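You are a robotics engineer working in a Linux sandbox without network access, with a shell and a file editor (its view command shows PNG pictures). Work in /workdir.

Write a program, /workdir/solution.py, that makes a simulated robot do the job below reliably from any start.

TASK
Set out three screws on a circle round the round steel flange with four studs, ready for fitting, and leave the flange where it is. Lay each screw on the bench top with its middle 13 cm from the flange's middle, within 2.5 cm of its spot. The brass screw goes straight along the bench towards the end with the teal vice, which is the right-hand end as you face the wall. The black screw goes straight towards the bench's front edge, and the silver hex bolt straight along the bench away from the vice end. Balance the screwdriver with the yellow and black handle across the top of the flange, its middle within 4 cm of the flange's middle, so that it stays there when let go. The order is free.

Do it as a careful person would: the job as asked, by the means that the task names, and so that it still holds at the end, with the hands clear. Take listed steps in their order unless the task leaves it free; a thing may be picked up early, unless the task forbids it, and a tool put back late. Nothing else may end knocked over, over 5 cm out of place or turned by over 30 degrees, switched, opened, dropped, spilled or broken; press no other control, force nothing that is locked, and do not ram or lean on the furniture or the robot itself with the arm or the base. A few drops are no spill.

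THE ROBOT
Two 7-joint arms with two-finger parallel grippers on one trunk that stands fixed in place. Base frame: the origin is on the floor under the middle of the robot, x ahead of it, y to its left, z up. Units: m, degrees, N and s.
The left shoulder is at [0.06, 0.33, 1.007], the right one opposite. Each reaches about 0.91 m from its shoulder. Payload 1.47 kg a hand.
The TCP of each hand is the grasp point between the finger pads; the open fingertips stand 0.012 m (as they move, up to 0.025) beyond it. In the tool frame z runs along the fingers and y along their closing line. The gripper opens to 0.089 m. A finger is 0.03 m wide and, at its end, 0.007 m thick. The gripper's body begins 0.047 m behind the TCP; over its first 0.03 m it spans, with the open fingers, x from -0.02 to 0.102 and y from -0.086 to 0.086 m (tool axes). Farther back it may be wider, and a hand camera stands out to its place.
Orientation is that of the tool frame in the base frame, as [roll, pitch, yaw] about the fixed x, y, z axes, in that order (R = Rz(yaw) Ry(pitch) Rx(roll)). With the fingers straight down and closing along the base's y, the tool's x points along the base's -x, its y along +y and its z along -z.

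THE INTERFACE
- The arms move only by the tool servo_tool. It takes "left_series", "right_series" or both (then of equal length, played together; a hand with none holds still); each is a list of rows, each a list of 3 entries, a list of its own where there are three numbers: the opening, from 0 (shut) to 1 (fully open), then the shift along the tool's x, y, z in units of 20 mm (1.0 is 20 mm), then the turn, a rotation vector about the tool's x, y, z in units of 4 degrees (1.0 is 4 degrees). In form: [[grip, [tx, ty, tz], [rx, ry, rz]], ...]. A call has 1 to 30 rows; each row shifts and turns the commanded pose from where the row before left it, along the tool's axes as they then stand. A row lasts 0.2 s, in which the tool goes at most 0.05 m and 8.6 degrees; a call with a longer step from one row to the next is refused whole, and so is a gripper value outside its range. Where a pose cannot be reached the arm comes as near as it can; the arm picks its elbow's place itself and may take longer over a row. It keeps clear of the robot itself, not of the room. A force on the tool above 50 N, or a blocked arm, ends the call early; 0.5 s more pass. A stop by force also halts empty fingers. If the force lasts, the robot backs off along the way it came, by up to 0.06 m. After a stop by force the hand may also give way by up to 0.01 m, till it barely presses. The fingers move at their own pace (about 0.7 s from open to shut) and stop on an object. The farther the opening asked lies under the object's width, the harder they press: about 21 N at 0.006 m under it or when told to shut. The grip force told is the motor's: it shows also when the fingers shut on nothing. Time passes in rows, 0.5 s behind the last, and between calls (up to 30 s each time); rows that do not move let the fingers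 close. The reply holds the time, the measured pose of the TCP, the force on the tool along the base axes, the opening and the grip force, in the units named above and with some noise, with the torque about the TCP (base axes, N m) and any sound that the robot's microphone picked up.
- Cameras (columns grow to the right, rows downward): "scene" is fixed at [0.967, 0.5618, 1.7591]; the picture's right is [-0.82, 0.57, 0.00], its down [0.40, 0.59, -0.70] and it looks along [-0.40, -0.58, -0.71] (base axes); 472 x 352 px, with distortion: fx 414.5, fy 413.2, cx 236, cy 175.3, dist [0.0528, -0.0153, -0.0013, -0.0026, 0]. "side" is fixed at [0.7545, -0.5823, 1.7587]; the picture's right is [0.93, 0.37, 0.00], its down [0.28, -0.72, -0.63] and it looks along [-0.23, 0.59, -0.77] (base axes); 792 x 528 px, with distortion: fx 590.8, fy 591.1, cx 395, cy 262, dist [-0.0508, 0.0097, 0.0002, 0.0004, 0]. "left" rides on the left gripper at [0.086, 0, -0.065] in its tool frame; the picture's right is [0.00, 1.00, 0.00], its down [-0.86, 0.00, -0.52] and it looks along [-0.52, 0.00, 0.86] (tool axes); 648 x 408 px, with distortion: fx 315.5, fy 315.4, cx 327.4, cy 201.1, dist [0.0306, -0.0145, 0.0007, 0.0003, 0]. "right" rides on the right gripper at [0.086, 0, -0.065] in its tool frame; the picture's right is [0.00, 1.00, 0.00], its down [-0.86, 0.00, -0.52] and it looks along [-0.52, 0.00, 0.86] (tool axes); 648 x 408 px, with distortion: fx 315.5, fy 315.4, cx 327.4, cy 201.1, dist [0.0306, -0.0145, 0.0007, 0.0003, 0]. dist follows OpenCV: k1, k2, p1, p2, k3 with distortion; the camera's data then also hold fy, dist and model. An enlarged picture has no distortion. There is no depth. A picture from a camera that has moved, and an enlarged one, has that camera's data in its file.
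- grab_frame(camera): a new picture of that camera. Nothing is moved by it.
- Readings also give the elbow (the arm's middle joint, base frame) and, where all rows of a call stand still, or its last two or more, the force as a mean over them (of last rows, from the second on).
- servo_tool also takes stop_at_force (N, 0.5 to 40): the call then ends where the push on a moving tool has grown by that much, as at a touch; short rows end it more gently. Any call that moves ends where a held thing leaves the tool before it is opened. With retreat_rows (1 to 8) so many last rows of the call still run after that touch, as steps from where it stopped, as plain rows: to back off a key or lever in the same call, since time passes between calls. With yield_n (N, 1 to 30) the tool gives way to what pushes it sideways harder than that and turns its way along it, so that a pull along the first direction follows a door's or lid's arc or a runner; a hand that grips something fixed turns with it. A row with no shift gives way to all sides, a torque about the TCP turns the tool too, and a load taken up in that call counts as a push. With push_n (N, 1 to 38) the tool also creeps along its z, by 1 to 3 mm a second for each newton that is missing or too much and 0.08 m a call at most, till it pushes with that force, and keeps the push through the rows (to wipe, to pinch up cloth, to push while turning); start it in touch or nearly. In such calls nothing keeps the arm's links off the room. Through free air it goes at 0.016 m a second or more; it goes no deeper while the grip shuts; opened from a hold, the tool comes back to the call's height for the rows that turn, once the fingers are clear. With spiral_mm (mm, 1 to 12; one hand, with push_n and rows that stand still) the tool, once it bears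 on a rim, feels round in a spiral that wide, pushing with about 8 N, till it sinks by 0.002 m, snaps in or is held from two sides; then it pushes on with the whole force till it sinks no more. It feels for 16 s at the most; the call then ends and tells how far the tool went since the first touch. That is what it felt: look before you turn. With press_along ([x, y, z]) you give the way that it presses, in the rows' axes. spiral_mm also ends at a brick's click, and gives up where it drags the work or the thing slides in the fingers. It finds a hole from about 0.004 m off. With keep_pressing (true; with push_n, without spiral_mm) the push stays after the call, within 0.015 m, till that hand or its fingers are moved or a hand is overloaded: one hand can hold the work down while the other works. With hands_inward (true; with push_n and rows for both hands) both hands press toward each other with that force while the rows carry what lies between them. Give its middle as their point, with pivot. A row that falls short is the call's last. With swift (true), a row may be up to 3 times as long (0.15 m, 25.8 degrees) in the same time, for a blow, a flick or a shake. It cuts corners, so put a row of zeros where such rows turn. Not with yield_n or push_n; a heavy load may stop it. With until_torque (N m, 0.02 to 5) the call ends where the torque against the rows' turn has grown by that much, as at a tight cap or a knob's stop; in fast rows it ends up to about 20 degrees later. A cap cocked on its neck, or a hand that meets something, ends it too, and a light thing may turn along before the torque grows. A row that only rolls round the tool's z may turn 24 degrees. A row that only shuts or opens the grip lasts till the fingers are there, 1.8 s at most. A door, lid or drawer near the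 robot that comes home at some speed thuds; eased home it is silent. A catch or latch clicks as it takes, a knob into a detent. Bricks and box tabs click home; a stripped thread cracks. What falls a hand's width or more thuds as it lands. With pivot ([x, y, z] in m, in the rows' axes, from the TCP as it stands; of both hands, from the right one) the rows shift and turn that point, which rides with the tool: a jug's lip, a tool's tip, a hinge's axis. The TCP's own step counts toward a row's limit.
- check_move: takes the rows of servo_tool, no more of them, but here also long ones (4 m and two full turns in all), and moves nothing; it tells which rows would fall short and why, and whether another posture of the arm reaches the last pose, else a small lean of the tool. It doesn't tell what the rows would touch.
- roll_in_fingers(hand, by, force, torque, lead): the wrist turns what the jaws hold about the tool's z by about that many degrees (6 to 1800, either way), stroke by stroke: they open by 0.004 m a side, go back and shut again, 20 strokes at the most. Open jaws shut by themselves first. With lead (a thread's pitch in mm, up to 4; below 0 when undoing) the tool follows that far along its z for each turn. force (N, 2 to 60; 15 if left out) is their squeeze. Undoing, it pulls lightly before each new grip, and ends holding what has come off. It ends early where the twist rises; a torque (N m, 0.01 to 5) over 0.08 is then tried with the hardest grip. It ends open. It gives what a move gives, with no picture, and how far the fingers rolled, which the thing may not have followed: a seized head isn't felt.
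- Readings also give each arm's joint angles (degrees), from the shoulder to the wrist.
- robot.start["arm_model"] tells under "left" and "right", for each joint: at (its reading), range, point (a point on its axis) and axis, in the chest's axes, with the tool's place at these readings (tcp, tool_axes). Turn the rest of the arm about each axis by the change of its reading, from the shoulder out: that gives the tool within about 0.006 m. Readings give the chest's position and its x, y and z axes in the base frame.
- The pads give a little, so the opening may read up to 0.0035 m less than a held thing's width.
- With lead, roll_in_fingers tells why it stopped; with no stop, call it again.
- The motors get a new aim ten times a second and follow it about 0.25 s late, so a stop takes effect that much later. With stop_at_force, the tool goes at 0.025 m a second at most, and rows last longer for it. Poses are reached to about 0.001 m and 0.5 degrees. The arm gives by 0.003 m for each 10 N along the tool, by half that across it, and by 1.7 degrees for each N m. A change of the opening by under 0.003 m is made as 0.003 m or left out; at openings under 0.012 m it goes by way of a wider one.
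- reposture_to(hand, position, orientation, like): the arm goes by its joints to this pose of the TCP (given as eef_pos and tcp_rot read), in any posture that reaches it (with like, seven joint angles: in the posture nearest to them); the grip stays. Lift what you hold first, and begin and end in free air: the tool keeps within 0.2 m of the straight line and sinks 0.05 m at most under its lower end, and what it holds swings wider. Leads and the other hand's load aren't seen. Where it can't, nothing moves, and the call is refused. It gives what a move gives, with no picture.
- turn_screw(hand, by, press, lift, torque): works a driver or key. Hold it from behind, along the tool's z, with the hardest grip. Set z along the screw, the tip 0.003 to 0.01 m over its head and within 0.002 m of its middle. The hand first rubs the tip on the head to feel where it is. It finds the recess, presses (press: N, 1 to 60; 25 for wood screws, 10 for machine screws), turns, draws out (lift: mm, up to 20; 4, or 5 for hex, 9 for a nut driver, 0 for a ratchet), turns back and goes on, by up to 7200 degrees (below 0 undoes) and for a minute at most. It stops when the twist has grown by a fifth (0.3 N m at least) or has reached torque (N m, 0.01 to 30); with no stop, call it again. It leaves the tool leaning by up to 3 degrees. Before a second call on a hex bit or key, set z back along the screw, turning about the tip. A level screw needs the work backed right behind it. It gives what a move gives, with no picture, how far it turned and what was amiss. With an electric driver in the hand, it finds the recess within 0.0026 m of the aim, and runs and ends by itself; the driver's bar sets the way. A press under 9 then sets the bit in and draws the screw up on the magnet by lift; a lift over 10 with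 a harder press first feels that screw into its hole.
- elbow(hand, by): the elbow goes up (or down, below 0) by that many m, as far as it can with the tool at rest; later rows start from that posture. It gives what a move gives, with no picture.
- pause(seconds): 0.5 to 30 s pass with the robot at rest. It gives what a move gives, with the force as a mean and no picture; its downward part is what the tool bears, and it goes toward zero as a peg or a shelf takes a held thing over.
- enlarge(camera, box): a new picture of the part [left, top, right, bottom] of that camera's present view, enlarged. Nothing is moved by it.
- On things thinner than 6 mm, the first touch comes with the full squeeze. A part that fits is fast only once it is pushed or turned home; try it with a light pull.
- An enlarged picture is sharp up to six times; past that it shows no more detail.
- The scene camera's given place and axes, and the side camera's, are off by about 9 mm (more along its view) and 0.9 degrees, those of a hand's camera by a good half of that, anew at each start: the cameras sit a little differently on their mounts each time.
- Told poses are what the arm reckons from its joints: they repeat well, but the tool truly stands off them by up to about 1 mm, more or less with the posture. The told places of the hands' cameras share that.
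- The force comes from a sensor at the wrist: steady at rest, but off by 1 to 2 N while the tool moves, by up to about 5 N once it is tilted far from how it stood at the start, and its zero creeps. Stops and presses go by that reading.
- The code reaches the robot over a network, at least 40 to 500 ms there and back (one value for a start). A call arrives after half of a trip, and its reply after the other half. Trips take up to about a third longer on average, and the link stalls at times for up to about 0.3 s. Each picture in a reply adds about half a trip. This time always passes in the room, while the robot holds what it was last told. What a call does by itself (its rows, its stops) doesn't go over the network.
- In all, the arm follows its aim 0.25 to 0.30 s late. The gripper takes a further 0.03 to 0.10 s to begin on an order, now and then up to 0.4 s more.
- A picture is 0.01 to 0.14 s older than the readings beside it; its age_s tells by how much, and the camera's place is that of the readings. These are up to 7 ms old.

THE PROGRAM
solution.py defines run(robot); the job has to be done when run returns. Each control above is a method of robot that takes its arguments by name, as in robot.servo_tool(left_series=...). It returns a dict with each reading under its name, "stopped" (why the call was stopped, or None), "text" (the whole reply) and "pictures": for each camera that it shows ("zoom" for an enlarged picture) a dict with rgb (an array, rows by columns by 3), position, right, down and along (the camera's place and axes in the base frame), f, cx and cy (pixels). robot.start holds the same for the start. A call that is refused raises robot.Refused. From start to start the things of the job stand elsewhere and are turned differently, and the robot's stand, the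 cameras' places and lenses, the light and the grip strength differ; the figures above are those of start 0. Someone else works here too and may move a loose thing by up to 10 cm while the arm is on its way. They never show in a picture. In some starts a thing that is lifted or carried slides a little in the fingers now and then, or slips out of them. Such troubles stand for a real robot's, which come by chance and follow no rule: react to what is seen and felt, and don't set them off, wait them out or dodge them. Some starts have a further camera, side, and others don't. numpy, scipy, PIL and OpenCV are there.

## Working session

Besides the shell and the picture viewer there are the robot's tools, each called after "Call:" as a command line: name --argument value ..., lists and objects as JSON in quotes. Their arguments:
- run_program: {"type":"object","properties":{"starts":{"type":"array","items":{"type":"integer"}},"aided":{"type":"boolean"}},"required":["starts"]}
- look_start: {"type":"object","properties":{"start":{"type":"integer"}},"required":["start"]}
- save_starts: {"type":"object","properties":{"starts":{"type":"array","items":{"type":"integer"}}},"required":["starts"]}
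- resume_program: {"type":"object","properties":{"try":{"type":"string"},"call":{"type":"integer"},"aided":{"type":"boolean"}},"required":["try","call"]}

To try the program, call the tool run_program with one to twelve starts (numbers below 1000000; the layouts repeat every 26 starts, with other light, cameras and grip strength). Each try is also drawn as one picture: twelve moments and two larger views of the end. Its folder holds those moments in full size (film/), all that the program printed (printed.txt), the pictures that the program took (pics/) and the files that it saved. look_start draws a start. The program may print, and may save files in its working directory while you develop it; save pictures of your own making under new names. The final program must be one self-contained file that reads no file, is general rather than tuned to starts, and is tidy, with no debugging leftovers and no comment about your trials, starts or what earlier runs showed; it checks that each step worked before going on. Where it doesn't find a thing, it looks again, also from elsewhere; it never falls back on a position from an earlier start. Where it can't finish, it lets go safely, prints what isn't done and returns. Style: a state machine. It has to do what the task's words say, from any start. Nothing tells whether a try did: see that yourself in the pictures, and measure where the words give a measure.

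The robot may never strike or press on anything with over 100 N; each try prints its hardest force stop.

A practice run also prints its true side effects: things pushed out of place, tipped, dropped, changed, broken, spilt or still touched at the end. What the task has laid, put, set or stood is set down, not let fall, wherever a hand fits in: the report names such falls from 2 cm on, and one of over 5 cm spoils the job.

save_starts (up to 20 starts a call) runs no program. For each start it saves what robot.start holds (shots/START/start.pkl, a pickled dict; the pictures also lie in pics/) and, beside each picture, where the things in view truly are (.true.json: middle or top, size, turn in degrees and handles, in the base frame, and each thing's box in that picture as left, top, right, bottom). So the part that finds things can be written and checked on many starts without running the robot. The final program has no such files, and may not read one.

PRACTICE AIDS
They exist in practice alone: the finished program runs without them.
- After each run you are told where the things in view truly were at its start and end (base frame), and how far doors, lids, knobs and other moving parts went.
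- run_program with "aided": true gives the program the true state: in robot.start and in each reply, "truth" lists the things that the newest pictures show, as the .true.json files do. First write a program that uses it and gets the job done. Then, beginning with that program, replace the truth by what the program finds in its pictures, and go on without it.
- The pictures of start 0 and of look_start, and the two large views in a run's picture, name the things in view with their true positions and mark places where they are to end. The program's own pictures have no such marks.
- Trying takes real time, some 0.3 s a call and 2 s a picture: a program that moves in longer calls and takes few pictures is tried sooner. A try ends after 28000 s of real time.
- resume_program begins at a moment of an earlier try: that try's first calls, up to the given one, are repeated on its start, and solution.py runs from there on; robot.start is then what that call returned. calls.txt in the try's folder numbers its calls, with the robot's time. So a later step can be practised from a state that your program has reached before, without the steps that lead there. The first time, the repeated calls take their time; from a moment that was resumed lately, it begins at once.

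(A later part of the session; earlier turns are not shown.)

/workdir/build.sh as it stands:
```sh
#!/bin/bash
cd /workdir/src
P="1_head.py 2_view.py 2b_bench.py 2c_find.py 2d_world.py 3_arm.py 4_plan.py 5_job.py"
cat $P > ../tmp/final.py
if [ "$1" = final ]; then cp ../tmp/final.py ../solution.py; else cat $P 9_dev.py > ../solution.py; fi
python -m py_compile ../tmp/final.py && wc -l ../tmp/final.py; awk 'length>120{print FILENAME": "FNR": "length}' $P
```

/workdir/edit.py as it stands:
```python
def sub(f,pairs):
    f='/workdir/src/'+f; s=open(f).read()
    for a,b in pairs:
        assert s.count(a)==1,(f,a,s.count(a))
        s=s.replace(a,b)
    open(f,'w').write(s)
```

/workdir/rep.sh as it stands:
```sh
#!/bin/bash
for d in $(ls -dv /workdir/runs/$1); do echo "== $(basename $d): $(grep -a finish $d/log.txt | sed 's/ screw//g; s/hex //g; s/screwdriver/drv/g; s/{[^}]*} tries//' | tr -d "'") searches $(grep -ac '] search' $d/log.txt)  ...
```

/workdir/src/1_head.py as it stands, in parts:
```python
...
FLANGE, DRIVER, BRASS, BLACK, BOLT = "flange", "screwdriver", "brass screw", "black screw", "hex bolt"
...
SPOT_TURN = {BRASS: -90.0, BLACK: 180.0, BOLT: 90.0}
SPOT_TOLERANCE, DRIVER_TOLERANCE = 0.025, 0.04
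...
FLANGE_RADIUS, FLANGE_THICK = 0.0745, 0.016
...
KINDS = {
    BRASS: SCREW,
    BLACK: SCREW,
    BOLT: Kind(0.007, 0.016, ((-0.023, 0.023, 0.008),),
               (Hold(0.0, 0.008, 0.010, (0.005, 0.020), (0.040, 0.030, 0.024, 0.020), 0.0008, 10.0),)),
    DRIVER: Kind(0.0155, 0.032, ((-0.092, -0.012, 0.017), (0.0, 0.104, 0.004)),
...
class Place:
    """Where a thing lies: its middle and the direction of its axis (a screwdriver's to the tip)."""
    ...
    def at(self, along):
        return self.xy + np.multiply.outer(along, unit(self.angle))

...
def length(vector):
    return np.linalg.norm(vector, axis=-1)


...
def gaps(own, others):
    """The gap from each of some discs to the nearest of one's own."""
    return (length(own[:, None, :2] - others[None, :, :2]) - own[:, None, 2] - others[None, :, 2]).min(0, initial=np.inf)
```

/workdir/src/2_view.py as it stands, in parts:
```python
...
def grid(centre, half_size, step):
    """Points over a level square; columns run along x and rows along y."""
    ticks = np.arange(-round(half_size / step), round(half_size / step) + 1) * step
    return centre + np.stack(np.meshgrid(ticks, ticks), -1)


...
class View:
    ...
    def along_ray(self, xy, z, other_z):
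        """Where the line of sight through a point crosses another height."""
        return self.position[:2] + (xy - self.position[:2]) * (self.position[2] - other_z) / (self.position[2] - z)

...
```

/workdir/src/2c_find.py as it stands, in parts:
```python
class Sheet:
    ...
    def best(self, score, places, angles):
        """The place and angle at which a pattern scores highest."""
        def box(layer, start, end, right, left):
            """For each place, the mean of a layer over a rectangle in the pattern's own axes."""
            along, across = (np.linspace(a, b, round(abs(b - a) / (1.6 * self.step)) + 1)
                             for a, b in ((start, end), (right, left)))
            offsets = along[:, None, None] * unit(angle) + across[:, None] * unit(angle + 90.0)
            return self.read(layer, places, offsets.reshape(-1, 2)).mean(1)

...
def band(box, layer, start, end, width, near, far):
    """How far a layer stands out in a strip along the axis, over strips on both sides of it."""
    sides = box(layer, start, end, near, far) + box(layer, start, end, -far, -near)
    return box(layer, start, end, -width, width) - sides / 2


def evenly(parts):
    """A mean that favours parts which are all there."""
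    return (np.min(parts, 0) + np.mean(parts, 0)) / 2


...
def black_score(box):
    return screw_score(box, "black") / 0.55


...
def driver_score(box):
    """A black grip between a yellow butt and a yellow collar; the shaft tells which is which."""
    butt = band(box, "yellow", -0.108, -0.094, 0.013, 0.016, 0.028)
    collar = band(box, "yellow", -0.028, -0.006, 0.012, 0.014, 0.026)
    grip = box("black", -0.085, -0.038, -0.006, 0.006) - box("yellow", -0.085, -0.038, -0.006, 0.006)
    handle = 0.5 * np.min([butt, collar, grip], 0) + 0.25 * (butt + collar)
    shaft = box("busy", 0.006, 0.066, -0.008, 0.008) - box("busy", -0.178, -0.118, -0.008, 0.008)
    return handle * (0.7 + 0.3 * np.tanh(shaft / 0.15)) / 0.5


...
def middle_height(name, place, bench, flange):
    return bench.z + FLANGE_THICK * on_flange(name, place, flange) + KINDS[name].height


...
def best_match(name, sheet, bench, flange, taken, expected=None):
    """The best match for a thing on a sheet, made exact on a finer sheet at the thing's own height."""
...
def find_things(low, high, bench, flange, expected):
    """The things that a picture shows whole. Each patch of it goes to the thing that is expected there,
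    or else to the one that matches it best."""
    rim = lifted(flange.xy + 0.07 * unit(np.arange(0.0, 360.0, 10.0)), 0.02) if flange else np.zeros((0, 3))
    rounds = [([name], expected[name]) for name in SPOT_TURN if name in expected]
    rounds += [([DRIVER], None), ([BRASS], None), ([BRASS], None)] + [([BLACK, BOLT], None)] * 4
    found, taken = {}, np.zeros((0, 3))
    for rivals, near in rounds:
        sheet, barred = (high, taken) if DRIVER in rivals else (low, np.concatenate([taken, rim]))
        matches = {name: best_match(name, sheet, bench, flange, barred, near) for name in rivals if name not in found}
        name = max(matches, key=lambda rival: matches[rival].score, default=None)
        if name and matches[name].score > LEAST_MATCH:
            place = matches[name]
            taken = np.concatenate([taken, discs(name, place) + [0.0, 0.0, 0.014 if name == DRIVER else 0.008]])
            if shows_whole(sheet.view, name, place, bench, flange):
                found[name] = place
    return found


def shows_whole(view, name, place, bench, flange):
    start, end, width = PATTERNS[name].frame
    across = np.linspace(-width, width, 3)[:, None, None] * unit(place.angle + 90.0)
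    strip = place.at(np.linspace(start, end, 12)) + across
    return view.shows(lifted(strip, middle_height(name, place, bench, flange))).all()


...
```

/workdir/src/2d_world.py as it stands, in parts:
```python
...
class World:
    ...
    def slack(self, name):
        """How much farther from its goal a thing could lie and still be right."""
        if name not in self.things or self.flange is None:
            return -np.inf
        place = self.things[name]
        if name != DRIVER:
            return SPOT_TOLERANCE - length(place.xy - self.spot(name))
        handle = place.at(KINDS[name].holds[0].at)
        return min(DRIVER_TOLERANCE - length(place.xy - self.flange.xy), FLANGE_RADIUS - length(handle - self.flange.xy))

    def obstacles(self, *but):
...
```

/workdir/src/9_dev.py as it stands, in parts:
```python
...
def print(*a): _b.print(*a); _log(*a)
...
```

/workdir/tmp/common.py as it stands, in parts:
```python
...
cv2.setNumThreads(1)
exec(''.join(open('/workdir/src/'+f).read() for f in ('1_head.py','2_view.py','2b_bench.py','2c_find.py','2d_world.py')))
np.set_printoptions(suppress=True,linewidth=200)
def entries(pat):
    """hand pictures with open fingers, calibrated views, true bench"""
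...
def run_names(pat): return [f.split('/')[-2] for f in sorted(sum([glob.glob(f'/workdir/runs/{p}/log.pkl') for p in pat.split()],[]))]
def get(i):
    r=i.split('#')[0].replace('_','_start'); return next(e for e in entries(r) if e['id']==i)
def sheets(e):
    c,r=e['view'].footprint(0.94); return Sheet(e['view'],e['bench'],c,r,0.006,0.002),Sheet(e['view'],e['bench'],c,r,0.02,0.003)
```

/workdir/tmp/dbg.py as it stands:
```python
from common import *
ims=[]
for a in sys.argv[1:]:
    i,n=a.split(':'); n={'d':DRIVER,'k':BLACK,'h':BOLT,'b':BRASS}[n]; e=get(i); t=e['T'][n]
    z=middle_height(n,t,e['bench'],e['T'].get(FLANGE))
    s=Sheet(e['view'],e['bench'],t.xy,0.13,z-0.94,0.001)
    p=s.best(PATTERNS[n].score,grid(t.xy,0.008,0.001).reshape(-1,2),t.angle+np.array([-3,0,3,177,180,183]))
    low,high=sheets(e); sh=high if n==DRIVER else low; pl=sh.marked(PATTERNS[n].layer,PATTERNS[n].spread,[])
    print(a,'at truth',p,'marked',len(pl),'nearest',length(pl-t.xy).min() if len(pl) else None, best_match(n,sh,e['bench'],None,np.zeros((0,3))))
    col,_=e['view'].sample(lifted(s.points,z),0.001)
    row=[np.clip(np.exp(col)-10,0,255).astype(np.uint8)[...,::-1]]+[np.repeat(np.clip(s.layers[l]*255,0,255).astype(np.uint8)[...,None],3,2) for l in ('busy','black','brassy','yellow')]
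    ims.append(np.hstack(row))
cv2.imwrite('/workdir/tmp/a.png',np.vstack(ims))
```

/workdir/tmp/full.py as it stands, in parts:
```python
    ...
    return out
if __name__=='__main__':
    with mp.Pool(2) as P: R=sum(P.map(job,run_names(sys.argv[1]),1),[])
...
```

View /workdir/tmp/a.png

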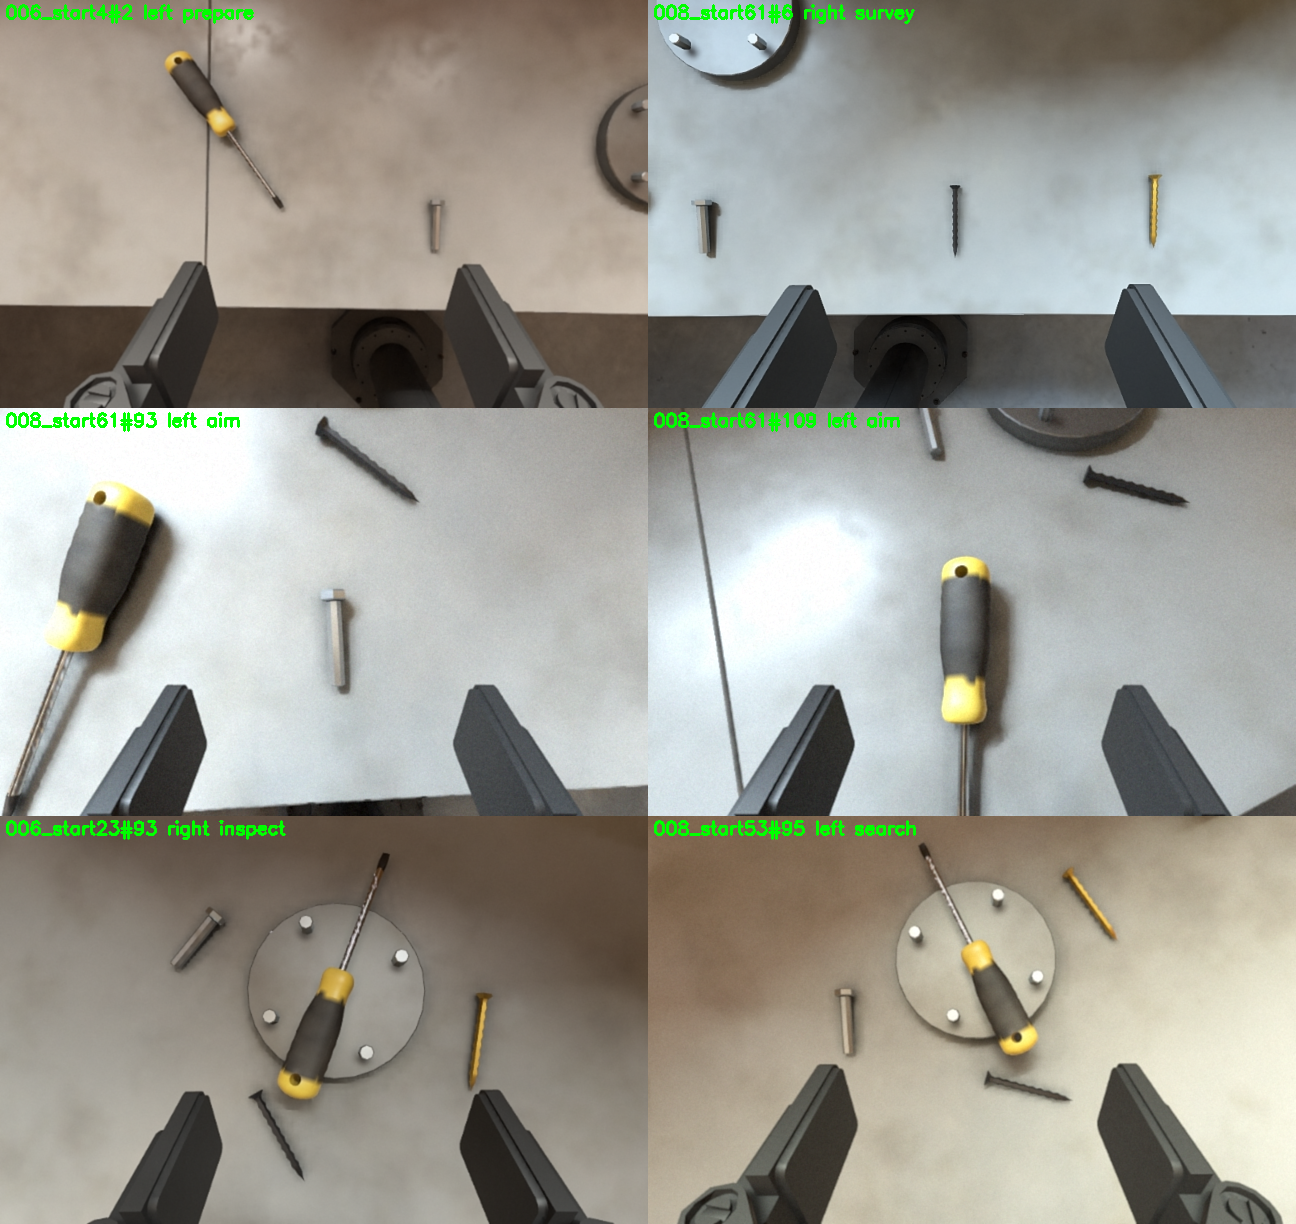

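```bash
cd /workdir/tmp && python - <<'E'
from common import *
R=pickle.load(open('full.pkl','rb'))
for x in R:
    if x['name']==DRIVER and x['score'] and not x['ok'] or x['id']=='006_20#82' and x['name']!='hint':
        e=get(x['id']); print(x['id'],x['name'],x['p'],round(x['score'],2),e['T'].get(x['name']))
E
python dbg.py 006_23#93:d 008_53#95:d 008_60#79:d 006_20#82:k 007_14#84:d
```

```text
006_20#82 flange (array([0.74662145, 0.21385992]), np.float64(0.0)) 0.63 Place(xy=array([0.744, 0.214]), angle=180.0, score=0.0)
006_20#82 brass screw (array([0.74461294, 0.08239221]), np.float64(-151.0)) 1.21 Place(xy=array([0.745, 0.083]), angle=-150.0, score=0.0)
006_20#82 black screw (array([0.61563089, 0.21487427]), np.float64(128.5)) 0.99 Place(xy=array([0.615, 0.214]), angle=130.0, score=0.0)
006_20#82 hex bolt (array([0.75012266, 0.33391465]), np.float64(-158.5)) 0.97 Place(xy=array([0.743, 0.343]), angle=-180.0, score=0.0)
006_20#82 screwdriver (array([0.74476885, 0.2271992 ]), np.float64(90.0)) 1.35 Place(xy=array([0.742, 0.229]), angle=91.0, score=0.0)
006_23#93 screwdriver (array([ 0.72983004, -0.04073665]), np.float64(186.0)) 0.9 Place(xy=array([ 0.841, -0.039]), angle=0.0, score=0.0)
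008_53#95 screwdriver (array([ 0.71379164, -0.01607758]), np.float64(175.0)) 0.81 Place(xy=array([ 0.825, -0.015]), angle=1.0, score=0.0)
008_53#97 screwdriver (array([ 0.71441787, -0.01739693]), np.float64(176.0)) 0.78 Place(xy=array([ 0.825, -0.015]), angle=1.0, score=0.0)
008_60#77 screwdriver (array([ 0.65998937, -0.09618043]), np.float64(187.0)) 0.78 Place(xy=array([ 0.772, -0.092]), angle=0.0, score=0.0)
008_60#79 screwdriver (array([ 0.65971318, -0.09632816]), np.float64(187.0)) 0.81 Place(xy=array([ 0.772, -0.092]), angle=0.0, score=0.0)
008_64#87 screwdriver (array([0.61128812, 0.01267894]), np.float64(185.0)) 0.74 Place(xy=array([0.724, 0.011]), angle=-2.0, score=0.0)Traceback (most recent call last):
  File "/workdir/tmp/dbg.py", line 8, in <module>
    low,high=sheets(e); sh=high if n==DRIVER else low; pl=sh.marked(PATTERNS[n].layer,PATTERNS[n].spread,[])
                                                          ~~~~~~~~~^^^^^^^^^^^^^^^^^^^^^^^^^^^^^^^^^^^^^^^^^
TypeError: Sheet.marked() takes 3 positional arguments but 4 were given
```

View /workdir/tmp/a.png

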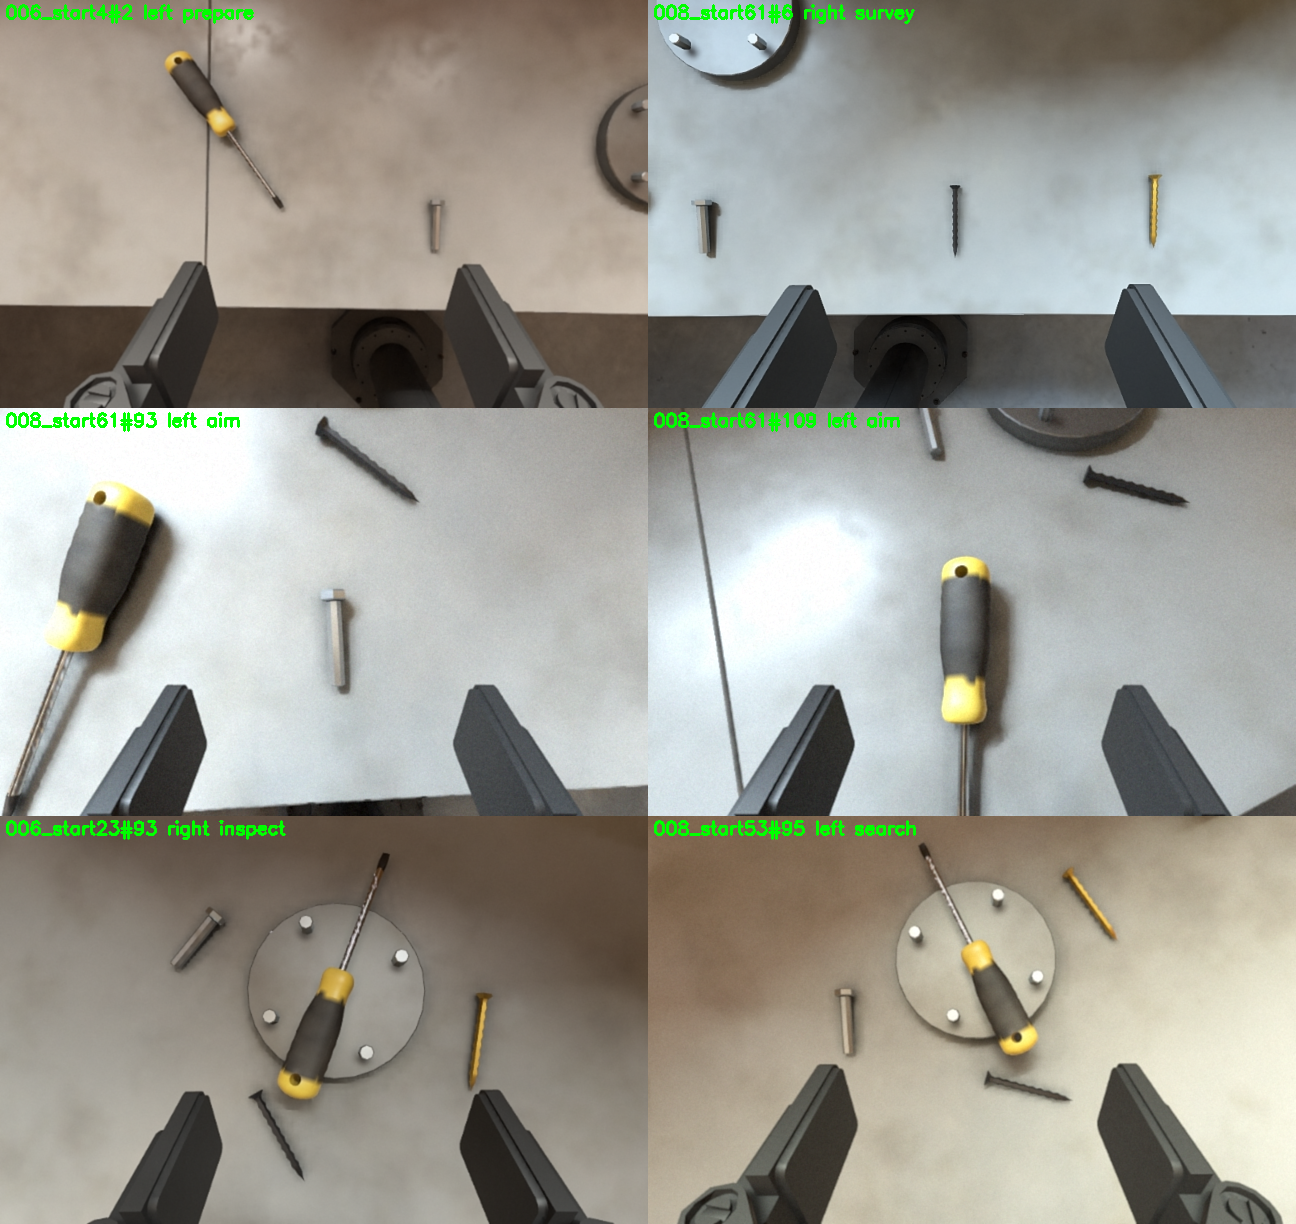

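```bash
cd /workdir && python - <<'E'
from edit import sub
sub('2c_find.py',[
("""    shaft = box("busy", 0.006, 0.066, -0.008, 0.008) - box("busy", -0.178, -0.118, -0.008, 0.008)
    return handle * (0.7 + 0.3 * np.tanh(shaft / 0.15)) / 0.5
""","""    shaft = evenly([box("busy", start, start + 0.02, -0.008, 0.008) for start in (0.008, 0.028, 0.048)])
    behind = evenly([box("busy", start, start - 0.02, -0.008, 0.008) for start in (-0.12, -0.14, -0.16)])
    return handle * (0.85 + 0.15 * np.tanh((shaft - behind) / 0.15)) / 0.5
""")])
E
cd tmp; sed -i 's/PATTERNS\[n\].spread,\[\])/PATTERNS[n].spread)/' dbg.py
cat > flip.py <<'E'
from common import *
import multiprocessing as mp
def parts(box):
    butt = band(box, "yellow", -0.108, -0.094, 0.013, 0.016, 0.028)
    collar = band(box, "yellow", -0.028, -0.006, 0.012, 0.014, 0.026)
    grip = box("black", -0.085, -0.038, -0.006, 0.006) - box("yellow", -0.085, -0.038, -0.006, 0.006)
    return 0.5 * np.min([butt, collar, grip], 0) + 0.25 * (butt + collar)
def v0(box): return parts(box)
def v1(box): return driver_score(box)
def v2(box):
    shaft = evenly([band(box,"busy", start, start + 0.015, 0.005,0.012,0.02) for start in (0.003, 0.018, 0.033)])
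    behind = evenly([band(box,"busy", start, start - 0.015, 0.005,0.012,0.02) for start in (-0.112, -0.127, -0.142)])
    return parts(box)*(0.8+0.2*np.tanh((shaft-behind)/0.1))
def v3(box):
    shaft = np.min([band(box,"busy", start, start + 0.015, 0.005,0.012,0.02) for start in (0.003, 0.018, 0.033)],0)
    return parts(box)*(0.6+0.4*np.tanh(np.maximum(0,shaft)/0.15))
V=[v0,v1,v2,v3]
def job(run):
    out=[]
    for e in entries(run):
        t=e['T'].get(DRIVER)
        if t is None or not shows_whole(e['view'],DRIVER,replace(t,xy=t.at(-0.015)),e['bench'],e['T'].get(FLANGE)): continue
        s=sheets(e)[1]; xy=e['view'].along_ray(t.xy,middle_height(DRIVER,t,e['bench'],e['T'].get(FLANGE)),s.z); t=Place(xy,t.angle)
        r=[]
        for v in V:
            a=s.best(v,grid(t.xy,0.012,0.003).reshape(-1,2),t.angle+np.array([-3.75,3.75])).score
            b=s.best(v,grid(t.at(-0.112),0.015,0.003).reshape(-1,2),t.angle+180+np.array([-7.5,0,7.5])).score
            r.append(b/a)
        out.append((e['id'],r))
    return out
if __name__=='__main__':
    with mp.Pool(2) as P: R=sum(P.map(job,run_names(sys.argv[1]),1),[])
    for k,v in enumerate(V):
        print(v.__name__,len(R),np.percentile([r[k] for _,r in R],[50,90]).round(2),[(i,round(r[k],2)) for i,r in sorted(R,key=lambda x:-x[1][k])[:6]])
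E
python flip.py '006_* 007_* 008_*'
```

```text
v0 149 [0.84 0.95] [('008_63#4', 1.05), ('008_53#78', 1.05), ('008_54#101', 1.03), ('008_60#81', 1.03), ('008_64#91', 1.02), ('008_59#73', 1.02)]
v1 149 [0.6  0.74] [('008_53#95', 0.94), ('008_53#97', 0.91), ('008_56#61', 0.88), ('008_56#62', 0.88), ('006_23#93', 0.83), ('008_60#79', 0.83)]
v2 149 [0.66 0.76] [('008_60#77', 0.92), ('008_60#79', 0.9), ('008_53#95', 0.89), ('007_0#89', 0.88), ('008_54#2', 0.85), ('008_63#4', 0.84)]
v3 149 [0.54 0.67] [('008_53#95', 1.09), ('008_60#79', 1.01), ('008_60#77', 1.01), ('008_53#97', 0.94), ('008_56#61', 0.92), ('008_56#62', 0.92)]
```

```bash
cd /workdir && python - <<'E'
from edit import sub
sub('2c_find.py',[("for name in SPOT_TURN if name in expected]","for name in KINDS if name in expected]")])
sub('1_head.py',[("""    return (length(own[:, None, :2] - others[None, :, :2]) - own[:, None, 2] - others[None, :, 2]).min(0, initial=np.inf)
""","""    between = length(own[:, None, :2] - others[None, :, :2]) - own[:, None, 2] - others[None, :, 2]
    return between.min(0, initial=np.inf)
""")])
sub('2d_world.py',[("""        handle = place.at(KINDS[name].holds[0].at)
        return min(DRIVER_TOLERANCE - length(place.xy - self.flange.xy), FLANGE_RADIUS - length(handle - self.flange.xy))
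""","""        middle, handle = (length(place.at(along) - self.flange.xy) for along in (0.0, KINDS[name].holds[0].at))
        return min(DRIVER_TOLERANCE - middle, FLANGE_RADIUS - handle)
""")])
E
cd tmp; cat > riv.py <<'E'
from common import *
import common,multiprocessing as mp
common.LEAST_MATCH=0.1
def job(run):
    out=[]
    for e in entries(run):
        low=None
        for n in (BLACK,BOLT,BRASS):
            t=e['T'].get(n)
            if t is None or not all(shows_whole(e['view'],n,Place(t.xy,t.angle+f),e['bench'],None) for f in (0,180)): continue
            low=low or sheets(e)[0]
            out.append((e['id'],n,[best_match(m,low,e['bench'],None,np.zeros((0,3)),t).score for m in (BLACK,BOLT,BRASS)]))
    return out
if __name__=='__main__':
    with mp.Pool(2) as P: R=sum(P.map(job,run_names(sys.argv[1]),1),[])
    for k,n in enumerate((BLACK,BOLT,BRASS)):
        for j,m in enumerate((BLACK,BOLT,BRASS)):
            if j!=k: print(n,'as',m,[(i,round(r[k],2),round(r[j],2)) for i,nn,r in sorted(R,key=lambda x:-x[2][j]/max(x[2][k],.01)) if nn==n][:5])
E
python riv.py '006_* 007_* 008_*'
```

```text
black screw as hex bolt [('006_19#75', 0.73, 0.7), ('006_19#43', 0.78, 0.62), ('006_19#59', 0.75, 0.58), ('008_57#106', 0.85, 0.62), ('008_55#13', 0.66, 0.47)]
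black screw as brass screw [('008_55#104', 0.75, 0.28), ('008_60#81', 0.95, 0.34), ('008_55#106', 0.8, 0.27), ('006_19#75', 0.73, 0.19), ('008_58#71', 0.84, 0.2)]
hex bolt as black screw [('008_63#6', 0.84, 0.63), ('006_20#4', 0.78, 0.57), ('008_60#6', 0.88, 0.64), ('008_58#22', 0.66, 0.48), ('008_61#6', 1.01, 0.74)]
hex bolt as brass screw [('008_61#94', 0.87, 0.22), ('008_55#59', 0.88, 0.22), ('008_55#58', 0.91, 0.22), ('008_61#6', 1.01, 0.24), ('008_58#2', 0.79, 0.19)]
brass screw as black screw [('008_57#106', 0.97, 0.64), ('008_57#108', 0.97, 0.64), ('008_57#89', 0.96, 0.62), ('008_57#73', 0.97, 0.63), ('008_55#15', 1.01, 0.61)]
brass screw as hex bolt [('006_6#61', 0.85, 0.49), ('006_6#96', 0.85, 0.43), ('006_24#6', 0.8, 0.39), ('008_60#13', 0.99, 0.47), ('008_60#14', 1.01, 0.47)]
```

```bash
cd /workdir && sed -i 's|screw_score(box, "black") / 0.55|screw_score(box, "black") / 0.49|' src/2c_find.py && ./build.sh
```

```text
1218 ../tmp/final.py
```

Call:
run_program --starts '[65,66,67,68,69,70,71,72,73,74,75,76]' --aided true

```text
start 65: the program ran to its end; ended at 157 s after 80 calls; force stops 0; side effects: none; picture: runs/009_start65/film.png
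truly, at the start (base frame, m): eighty millimetre brass screw middle [0.641, -0.255, 0.947], turned 180.0 degrees; window workbench top [0.85, 0.25, 0.94], turned 180.0 degrees; eighty millimetre black screw middle [0.629, -0.114, 0.947], turned 180.0 degrees; sixty millimetre hex bolt middle [0.617, 0.347, 0.948], turned 180.0 degrees; flat screwdriver middle [0.721, 0.577, 0.955], turned 160.0 degrees; blank flange middle [0.703, 0.164, 0.955], turned 180.0 degrees
truly, at the end (base frame, m): eighty millimetre brass screw middle [0.703, 0.036, 0.946], turned -150.0 degrees; window workbench top [0.85, 0.25, 0.94], turned 180.0 degrees; eighty millimetre black screw middle [0.573, 0.163, 0.947], turned -130.0 degrees; sixty millimetre hex bolt middle [0.702, 0.293, 0.948], turned -180.0 degrees; flat screwdriver middle [0.691, 0.164, 0.971], turned 180.0 degrees; blank flange middle [0.703, 0.164, 0.955], turned 180.0 degrees

start 66: the program ran to its end; ended at 182 s after 98 calls; force stops 0; side effects: none; picture: runs/009_start66/film.png
truly, at the start (base frame, m): eighty millimetre brass screw middle [0.251, -0.61, 0.947], turned 135.0 degrees; window workbench top [0.707, -0.424, 0.94], turned 135.0 degrees; eighty millimetre black screw middle [0.289, -0.514, 0.947], turned 135.0 degrees; sixty millimetre hex bolt middle [0.527, -0.292, 0.948], turned 135.0 degrees; flat screwdriver middle [0.824, -0.129, 0.955], turned -87.0 degrees; blank flange middle [0.488, -0.584, 0.955], turned 135.0 degrees; tape measure middle [0.421, -0.852, 0.978], turned 135.0 degrees
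truly, at the end (base frame, m): eighty millimetre brass screw middle [0.4, -0.676, 0.947], turned 135.0 degrees; window workbench top [0.707, -0.424, 0.94], turned 135.0 degrees; eighty millimetre black screw middle [0.398, -0.489, 0.946], turned -174.0 degrees; sixty millimetre hex bolt middle [0.582, -0.493, 0.947], turned 166.0 degrees; flat screwdriver middle [0.485, -0.573, 0.968], turned 132.0 degrees; blank flange middle [0.488, -0.584, 0.955], turned 135.0 degrees; tape measure middle [0.421, -0.852, 0.978], turned 135.0 degrees

start 67: the program ran to its end; ended at 178 s after 92 calls; force stops 0; side effects: none; picture: runs/009_start67/film.png
truly, at the start (base frame, m): eighty millimetre brass screw middle [0.51, -0.243, 0.947], turned 180.0 degrees; window workbench top [0.75, 0.25, 0.94], turned -180.0 degrees; eighty millimetre black screw middle [0.514, -0.13, 0.947], turned 180.0 degrees; sixty millimetre hex bolt middle [0.535, 0.329, 0.948], turned -180.0 degrees; flat screwdriver middle [0.5, 0.554, 0.955], turned -176.0 degrees; blank flange middle [0.747, 0.262, 0.955], turned 180.0 degrees
truly, at the end (base frame, m): eighty millimetre brass screw middle [0.744, 0.129, 0.946], turned -149.0 degrees; window workbench top [0.75, 0.25, 0.94], turned -180.0 degrees; eighty millimetre black screw middle [0.619, 0.262, 0.947], turned 130.0 degrees; sixty millimetre hex bolt middle [0.748, 0.393, 0.948], turned -171.0 degrees; flat screwdriver middle [0.736, 0.26, 0.971], turned -180.0 degrees; blank flange middle [0.747, 0.262, 0.955], turned -180.0 degrees

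start 68: the program ran to its end; ended at 180 s after 94 calls; force stops 0; side effects: none; picture: runs/009_start68/film.png
truly, at the start (base frame, m): eighty millimetre brass screw middle [0.651, -0.4, 0.947], turned 180.0 degrees; window workbench top [0.85, 0.25, 0.94], turned 180.0 degrees; eighty millimetre black screw middle [0.651, -0.306, 0.947], turned 180.0 degrees; sixty millimetre hex bolt middle [0.63, -0.011, 0.948], turned 180.0 degrees; flat screwdriver middle [0.632, 0.403, 0.955], turned 128.0 degrees; blank flange middle [0.791, -0.206, 0.955], turned 180.0 degrees; vice handle middle [0.521, -0.92, 0.988], turned to 1920.0 degrees (shut 0.0, open 4800.0); vice jaw middle [0.597, -0.92, 1.024], slid to 0.032 (shut 0.0, open 0.08)
truly, at the end (base frame, m): eighty millimetre brass screw middle [0.793, -0.33, 0.946], turned 180.0 degrees; window workbench top [0.85, 0.25, 0.94], turned 180.0 degrees; eighty millimetre black screw middle [0.663, -0.206, 0.947], turned -130.0 degrees; sixty millimetre hex bolt middle [0.793, -0.074, 0.948], turned -161.0 degrees; flat screwdriver middle [0.81, -0.205, 0.971], turned 0.0 degrees; blank flange middle [0.791, -0.206, 0.955], turned 180.0 degrees
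truly, parts that move: vice handle turns from 0 (shut) to 4800 (open) degrees: 1920 at the start, 1920 to 1920 on the way, 1920 at the end; vice jaw slides from 0 (shut) to 80 (open) mm: 32 at the start, 32 to 32 on the way, 32 at the end

start 69: the program ran to its end; ended at 140 s after 76 calls; force stops 0; side effects: none; picture: runs/009_start69/film.png
truly, at the start (base frame, m): eighty millimetre brass screw middle [0.527, -0.333, 0.947], turned 180.0 degrees; window workbench top [0.75, 0.2, 0.94], turned 180.0 degrees; eighty millimetre black screw middle [0.545, -0.134, 0.947], turned 180.0 degrees; sixty millimetre hex bolt middle [0.527, 0.139, 0.948], turned 180.0 degrees; flat screwdriver middle [0.631, 0.454, 0.955], turned 60.0 degrees; blank flange middle [0.697, -0.014, 0.955], turned 180.0 degrees; vice handle middle [0.421, -0.97, 0.988], turned to 1920.0 degrees (shut 0.0, open 4800.0); vice jaw middle [0.497, -0.97, 1.024], slid to 0.032 (shut 0.0, open 0.08)
truly, at the end (base frame, m): eighty millimetre brass screw middle [0.699, -0.142, 0.947], turned -160.0 degrees; window workbench top [0.75, 0.2, 0.94], turned 180.0 degrees; eighty millimetre black screw middle [0.569, -0.01, 0.947], turned -130.0 degrees; sixty millimetre hex bolt middle [0.697, 0.119, 0.948], turned 160.0 degrees; flat screwdriver middle [0.712, -0.011, 0.971], turned 0.0 degrees; blank flange middle [0.697, -0.014, 0.955], turned 180.0 degrees
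truly, parts that move: vice handle turns from 0 (shut) to 4800 (open) degrees: 1920 at the start, 1920 to 1920 on the way, 1920 at the end; vice jaw slides from 0 (shut) to 80 (open) mm: 32 at the start, 32 to 32 on the way, 32 at the end

start 70: the program ran to its end; ended at 398 s after 202 calls; force stops 0; side effects: none; picture: runs/009_start70/film.png
truly, at the start (base frame, m): eighty millimetre brass screw middle [0.573, -0.313, 0.947], turned 180.0 degrees; window workbench top [0.8, 0.2, 0.94], turned 180.0 degrees; eighty millimetre black screw middle [0.56, -0.241, 0.947], turned 180.0 degrees; sixty millimetre hex bolt middle [0.53, 0.153, 0.948], turned 180.0 degrees; flat screwdriver middle [0.559, 0.319, 0.955], turned 13.0 degrees; blank flange middle [0.68, 0.046, 0.955], turned 180.0 degrees
truly, at the end (base frame, m): eighty millimetre brass screw middle [0.681, -0.076, 0.946], turned -160.0 degrees; window workbench top [0.8, 0.2, 0.94], turned 180.0 degrees; eighty millimetre black screw middle [0.549, 0.048, 0.947], turned -130.0 degrees; sixty millimetre hex bolt middle [0.682, 0.179, 0.948], turned 171.0 degrees; flat screwdriver middle [0.559, 0.319, 0.955], turned 13.0 degrees; blank flange middle [0.68, 0.046, 0.955], turned 180.0 degrees
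Not done: the screwdriver was not found.

start 71: the program ran to its end; ended at 314 s after 151 calls; force stops 0; side effects: none; picture: runs/009_start71/film.png
truly, at the start (base frame, m): eighty millimetre brass screw middle [0.587, 0.163, 0.947], turned -135.0 degrees; window workbench top [0.354, 0.707, 0.94], turned -135.0 degrees; eighty millimetre black screw middle [0.504, 0.257, 0.947], turned -135.0 degrees; sixty millimetre hex bolt middle [0.16, 0.583, 0.948], turned -135.0 degrees; flat screwdriver middle [0.363, 0.745, 0.955], turned -106.0 degrees; blank flange middle [0.549, 0.504, 0.955], turned -135.0 degrees
truly, at the end (base frame, m): eighty millimetre brass screw middle [0.643, 0.411, 0.947], turned -165.0 degrees; window workbench top [0.354, 0.707, 0.94], turned -135.0 degrees; eighty millimetre black screw middle [0.458, 0.408, 0.946], turned 176.0 degrees; sixty millimetre hex bolt middle [0.457, 0.592, 0.947], turned -144.0 degrees; flat screwdriver middle [0.541, 0.494, 0.964], turned -136.0 degrees; blank flange middle [0.549, 0.504, 0.955], turned -135.0 degrees

start 72: the program ran to its end; ended at 154 s after 81 calls; force stops 0; side effects: none; picture: runs/009_start72/film.png
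truly, at the start (base frame, m): eighty millimetre brass screw middle [0.521, -0.32, 0.947], turned 180.0 degrees; window workbench top [0.75, 0.25, 0.94], turned 180.0 degrees; eighty millimetre black screw middle [0.502, -0.154, 0.947], turned 180.0 degrees; sixty millimetre hex bolt middle [0.489, 0.225, 0.948], turned 180.0 degrees; flat screwdriver middle [0.711, 0.574, 0.955], turned 124.0 degrees; blank flange middle [0.744, 0.214, 0.955], turned 180.0 degrees
truly, at the end (base frame, m): eighty millimetre brass screw middle [0.747, 0.085, 0.947], turned -150.0 degrees; window workbench top [0.75, 0.25, 0.94], turned 180.0 degrees; eighty millimetre black screw middle [0.619, 0.215, 0.946], turned 130.0 degrees; sixty millimetre hex bolt middle [0.743, 0.345, 0.948], turned -180.0 degrees; flat screwdriver middle [0.748, 0.228, 0.971], turned 90.0 degrees; blank flange middle [0.744, 0.214, 0.955], turned 180.0 degrees

start 73: the program ran to its end; ended at 161 s after 76 calls; force stops 0; side effects: none; picture: runs/009_start73/film.png
truly, at the start (base frame, m): eighty millimetre brass screw middle [0.54, -0.265, 0.947], turned 180.0 degrees; window workbench top [0.75, 0.3, 0.94], turned 180.0 degrees; eighty millimetre black screw middle [0.526, -0.181, 0.947], turned 180.0 degrees; sixty millimetre hex bolt middle [0.535, 0.162, 0.948], turned 180.0 degrees; flat screwdriver middle [0.588, 0.253, 0.955], turned 166.0 degrees; blank flange middle [0.731, -0.061, 0.955], turned 180.0 degrees
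truly, at the end (base frame, m): eighty millimetre brass screw middle [0.733, -0.191, 0.947], turned -170.0 degrees; window workbench top [0.75, 0.3, 0.94], turned 180.0 degrees; eighty millimetre black screw middle [0.604, -0.06, 0.947], turned -131.0 degrees; sixty millimetre hex bolt middle [0.734, 0.071, 0.948], turned 160.0 degrees; flat screwdriver middle [0.714, -0.064, 0.971], turned 178.0 degrees; blank flange middle [0.731, -0.061, 0.955], turned 180.0 degrees

start 74: the program ran to its end; ended at 190 s after 94 calls; force stops 0; side effects: none; picture: runs/009_start74/film.png
truly, at the start (base frame, m): eighty millimetre brass screw middle [0.62, -0.443, 0.947], turned 180.0 degrees; window workbench top [0.85, 0.2, 0.94], turned 180.0 degrees; eighty millimetre black screw middle [0.594, -0.316, 0.947], turned 180.0 degrees; sixty millimetre hex bolt middle [0.612, 0.0, 0.948], turned 180.0 degrees; flat screwdriver middle [0.662, 0.232, 0.955], turned 162.0 degrees; blank flange middle [0.786, -0.256, 0.955], turned 180.0 degrees; vice handle middle [0.521, -0.97, 0.988], turned to 1920.0 degrees (shut 0.0, open 4800.0)
truly, at the end (base frame, m): eighty millimetre brass screw middle [0.787, -0.39, 0.946], turned -180.0 degrees; window workbench top [0.85, 0.2, 0.94], turned 180.0 degrees; eighty millimetre black screw middle [0.66, -0.257, 0.946], turned -130.0 degrees; sixty millimetre hex bolt middle [0.789, -0.125, 0.948], turned -159.0 degrees; flat screwdriver middle [0.805, -0.255, 0.971], turned 1.0 degrees; blank flange middle [0.786, -0.256, 0.955], turned 180.0 degrees
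truly, parts that move: vice handle turns from 0 (shut) to 4800 (open) degrees: 1920 at the start, 1920 to 1920 on the way, 1920 at the end

start 75: the program ran to its end; ended at 211 s after 111 calls; force stops 0; side effects: none; picture: runs/009_start75/film.png
truly, at the start (base frame, m): eighty millimetre brass screw middle [0.559, -0.391, 0.947], turned 180.0 degrees; window workbench top [0.75, 0.25, 0.94], turned 180.0 degrees; eighty millimetre black screw middle [0.527, -0.231, 0.947], turned 180.0 degrees; sixty millimetre hex bolt middle [0.526, 0.072, 0.948], turned 180.0 degrees; flat screwdriver middle [0.551, 0.326, 0.955], turned -122.0 degrees; blank flange middle [0.825, -0.039, 0.955], turned 180.0 degrees
truly, at the end (base frame, m): eighty millimetre brass screw middle [0.822, -0.167, 0.947], turned -170.0 degrees; window workbench top [0.75, 0.25, 0.94], turned 180.0 degrees; eighty millimetre black screw middle [0.694, -0.033, 0.946], turned -130.0 degrees; sixty millimetre hex bolt middle [0.827, 0.09, 0.948], turned 160.0 degrees; flat screwdriver middle [0.837, -0.036, 0.971], turned 1.0 degrees; blank flange middle [0.825, -0.039, 0.955], turned 180.0 degrees

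start 76: the program ran to its end; ended at 184 s after 81 calls; force stops 0; side effects: none; picture: runs/009_start76/film.png
truly, at the start (base frame, m): eighty millimetre brass screw middle [0.522, -0.194, 0.947], turned 180.0 degrees; window workbench top [0.75, 0.25, 0.94], turned 180.0 degrees; eighty millimetre black screw middle [0.491, -0.164, 0.947], turned 180.0 degrees; sixty millimetre hex bolt middle [0.486, 0.151, 0.948], turned 180.0 degrees; flat screwdriver middle [0.632, 0.595, 0.955], turned 139.0 degrees; blank flange middle [0.663, -0.012, 0.955], turned 180.0 degrees
truly, at the end (base frame, m): eighty millimetre brass screw middle [0.665, -0.14, 0.946], turned -161.0 degrees; window workbench top [0.75, 0.25, 0.94], turned 180.0 degrees; eighty millimetre black screw middle [0.531, -0.01, 0.946], turned -131.0 degrees; sixty millimetre hex bolt middle [0.662, 0.123, 0.948], turned 160.0 degrees; flat screwdriver middle [0.651, -0.015, 0.971], turned -178.0 degrees; blank flange middle [0.663, -0.012, 0.955], turned 180.0 degrees
```

```bash
cd /workdir && ./rep.sh '009_*'
```

```text
== 009_start65: [153s #79] finish  {brass: 1, black: 1, bolt: 1, drv: 1} searches 7 RESULT bra 2 bla 1 hex 1 scr 12 z 0.971
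== 009_start66: [180s #97] finish  {brass: 1, black: 1, bolt: 1, drv: 2} searches 12 RESULT bra 4 bla 4 hex 2 scr 11 z 0.968
      WRONG find_bench hex bolt [ 0.522 -0.304] 136 0.91 [0.527, -0.292, 0.948] 135.0
      STOPPED stopped in row 16 (right hand): the held thing left the tool; the commanded pose is now the measured one
== 009_start67: [174s #91] finish  {brass: 1, black: 1, bolt: 1, drv: 2} searches 8 RESULT bra 4 bla 2 hex 1 scr 11 z 0.971
      STOPPED stopped in row 4 (left hand): the held thing left the tool; the commanded pose is now the measured one
== 009_start68: [177s #93] finish  {brass: 1, black: 1, bolt: 1, drv: 2} searches 8 RESULT bra 6 bla 2 hex 3 scr 19 z 0.971
== 009_start69: [136s #75] finish  {brass: 1, black: 1, bolt: 1, drv: 1} searches 6 RESULT bra 3 bla 4 hex 3 scr 15 z 0.971
== 009_start70: [394s #201] finish  {brass: 1, black: 1, bolt: 1} searches 67 RESULT bra 8 bla 2 hex 4 scr 299 z 0.955
      WRONG find_bench black screw [0.527 0.298] 8 0.67 [0.56, -0.241, 0.947] 180.0
Not done: the screwdriver was not found.
== 009_start71: [311s #150] finish  {brass: 1, black: 1, bolt: 1, drv: 2} searches 39 RESULT bra 2 bla 4 hex 4 scr 13 z 0.964
      WRONG search hex bolt [0.172 0.589] 51 0.69 [0.16, 0.583, 0.948] -135.0
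      WRONG search hex bolt [0.463 0.578] 30 0.79 [0.457, 0.592, 0.947] -144.0
== 009_start72: [151s #80] finish  {brass: 1, black: 1, bolt: 1, drv: 1} searches 6 RESULT bra 3 bla 5 hex 1 scr 15 z 0.971
      check: left hand would fall short: row 2 (row 2: the arm is stretched; short by 0.007 m and 1.0 degrees; another posture of the arm reaches the 
      check: left hand would fall short: row 2 (row 2: the arm is stretched; short by 0.007 m and 1.0 degrees; another posture of the arm reaches the 
      check: left hand would fall short: row 2 (row 2: the arm is stretched; short by 0.007 m and 1.0 degrees; another posture of the arm reaches the 
== 009_start73: [155s #75] finish  {brass: 1, black: 1, bolt: 1, drv: 1} searches 6 RESULT bra 2 bla 3 hex 4 scr 17 z 0.971
== 009_start74: [185s #93] finish  {brass: 1, black: 1, bolt: 1, drv: 2} searches 8 RESULT bra 4 bla 4 hex 3 scr 19 z 0.971
== 009_start75: [206s #110] finish  {brass: 1, black: 1, bolt: 1, drv: 3} searches 11 RESULT bra 4 bla 6 hex 2 scr 12 z 0.971
      STOPPED stopped in row 4 (right hand): the held thing left the tool; the commanded pose is now the measured one
== 009_start76: [179s #80] finish  {brass: 1, black: 1, bolt: 1, drv: 1} searches 9 RESULT bra 3 bla 3 hex 5 scr 12 z 0.971
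      WRONG find_bench hex bolt [0.482 0.159] 170 0.79 [0.486, 0.151, 0.948] 180.0
```

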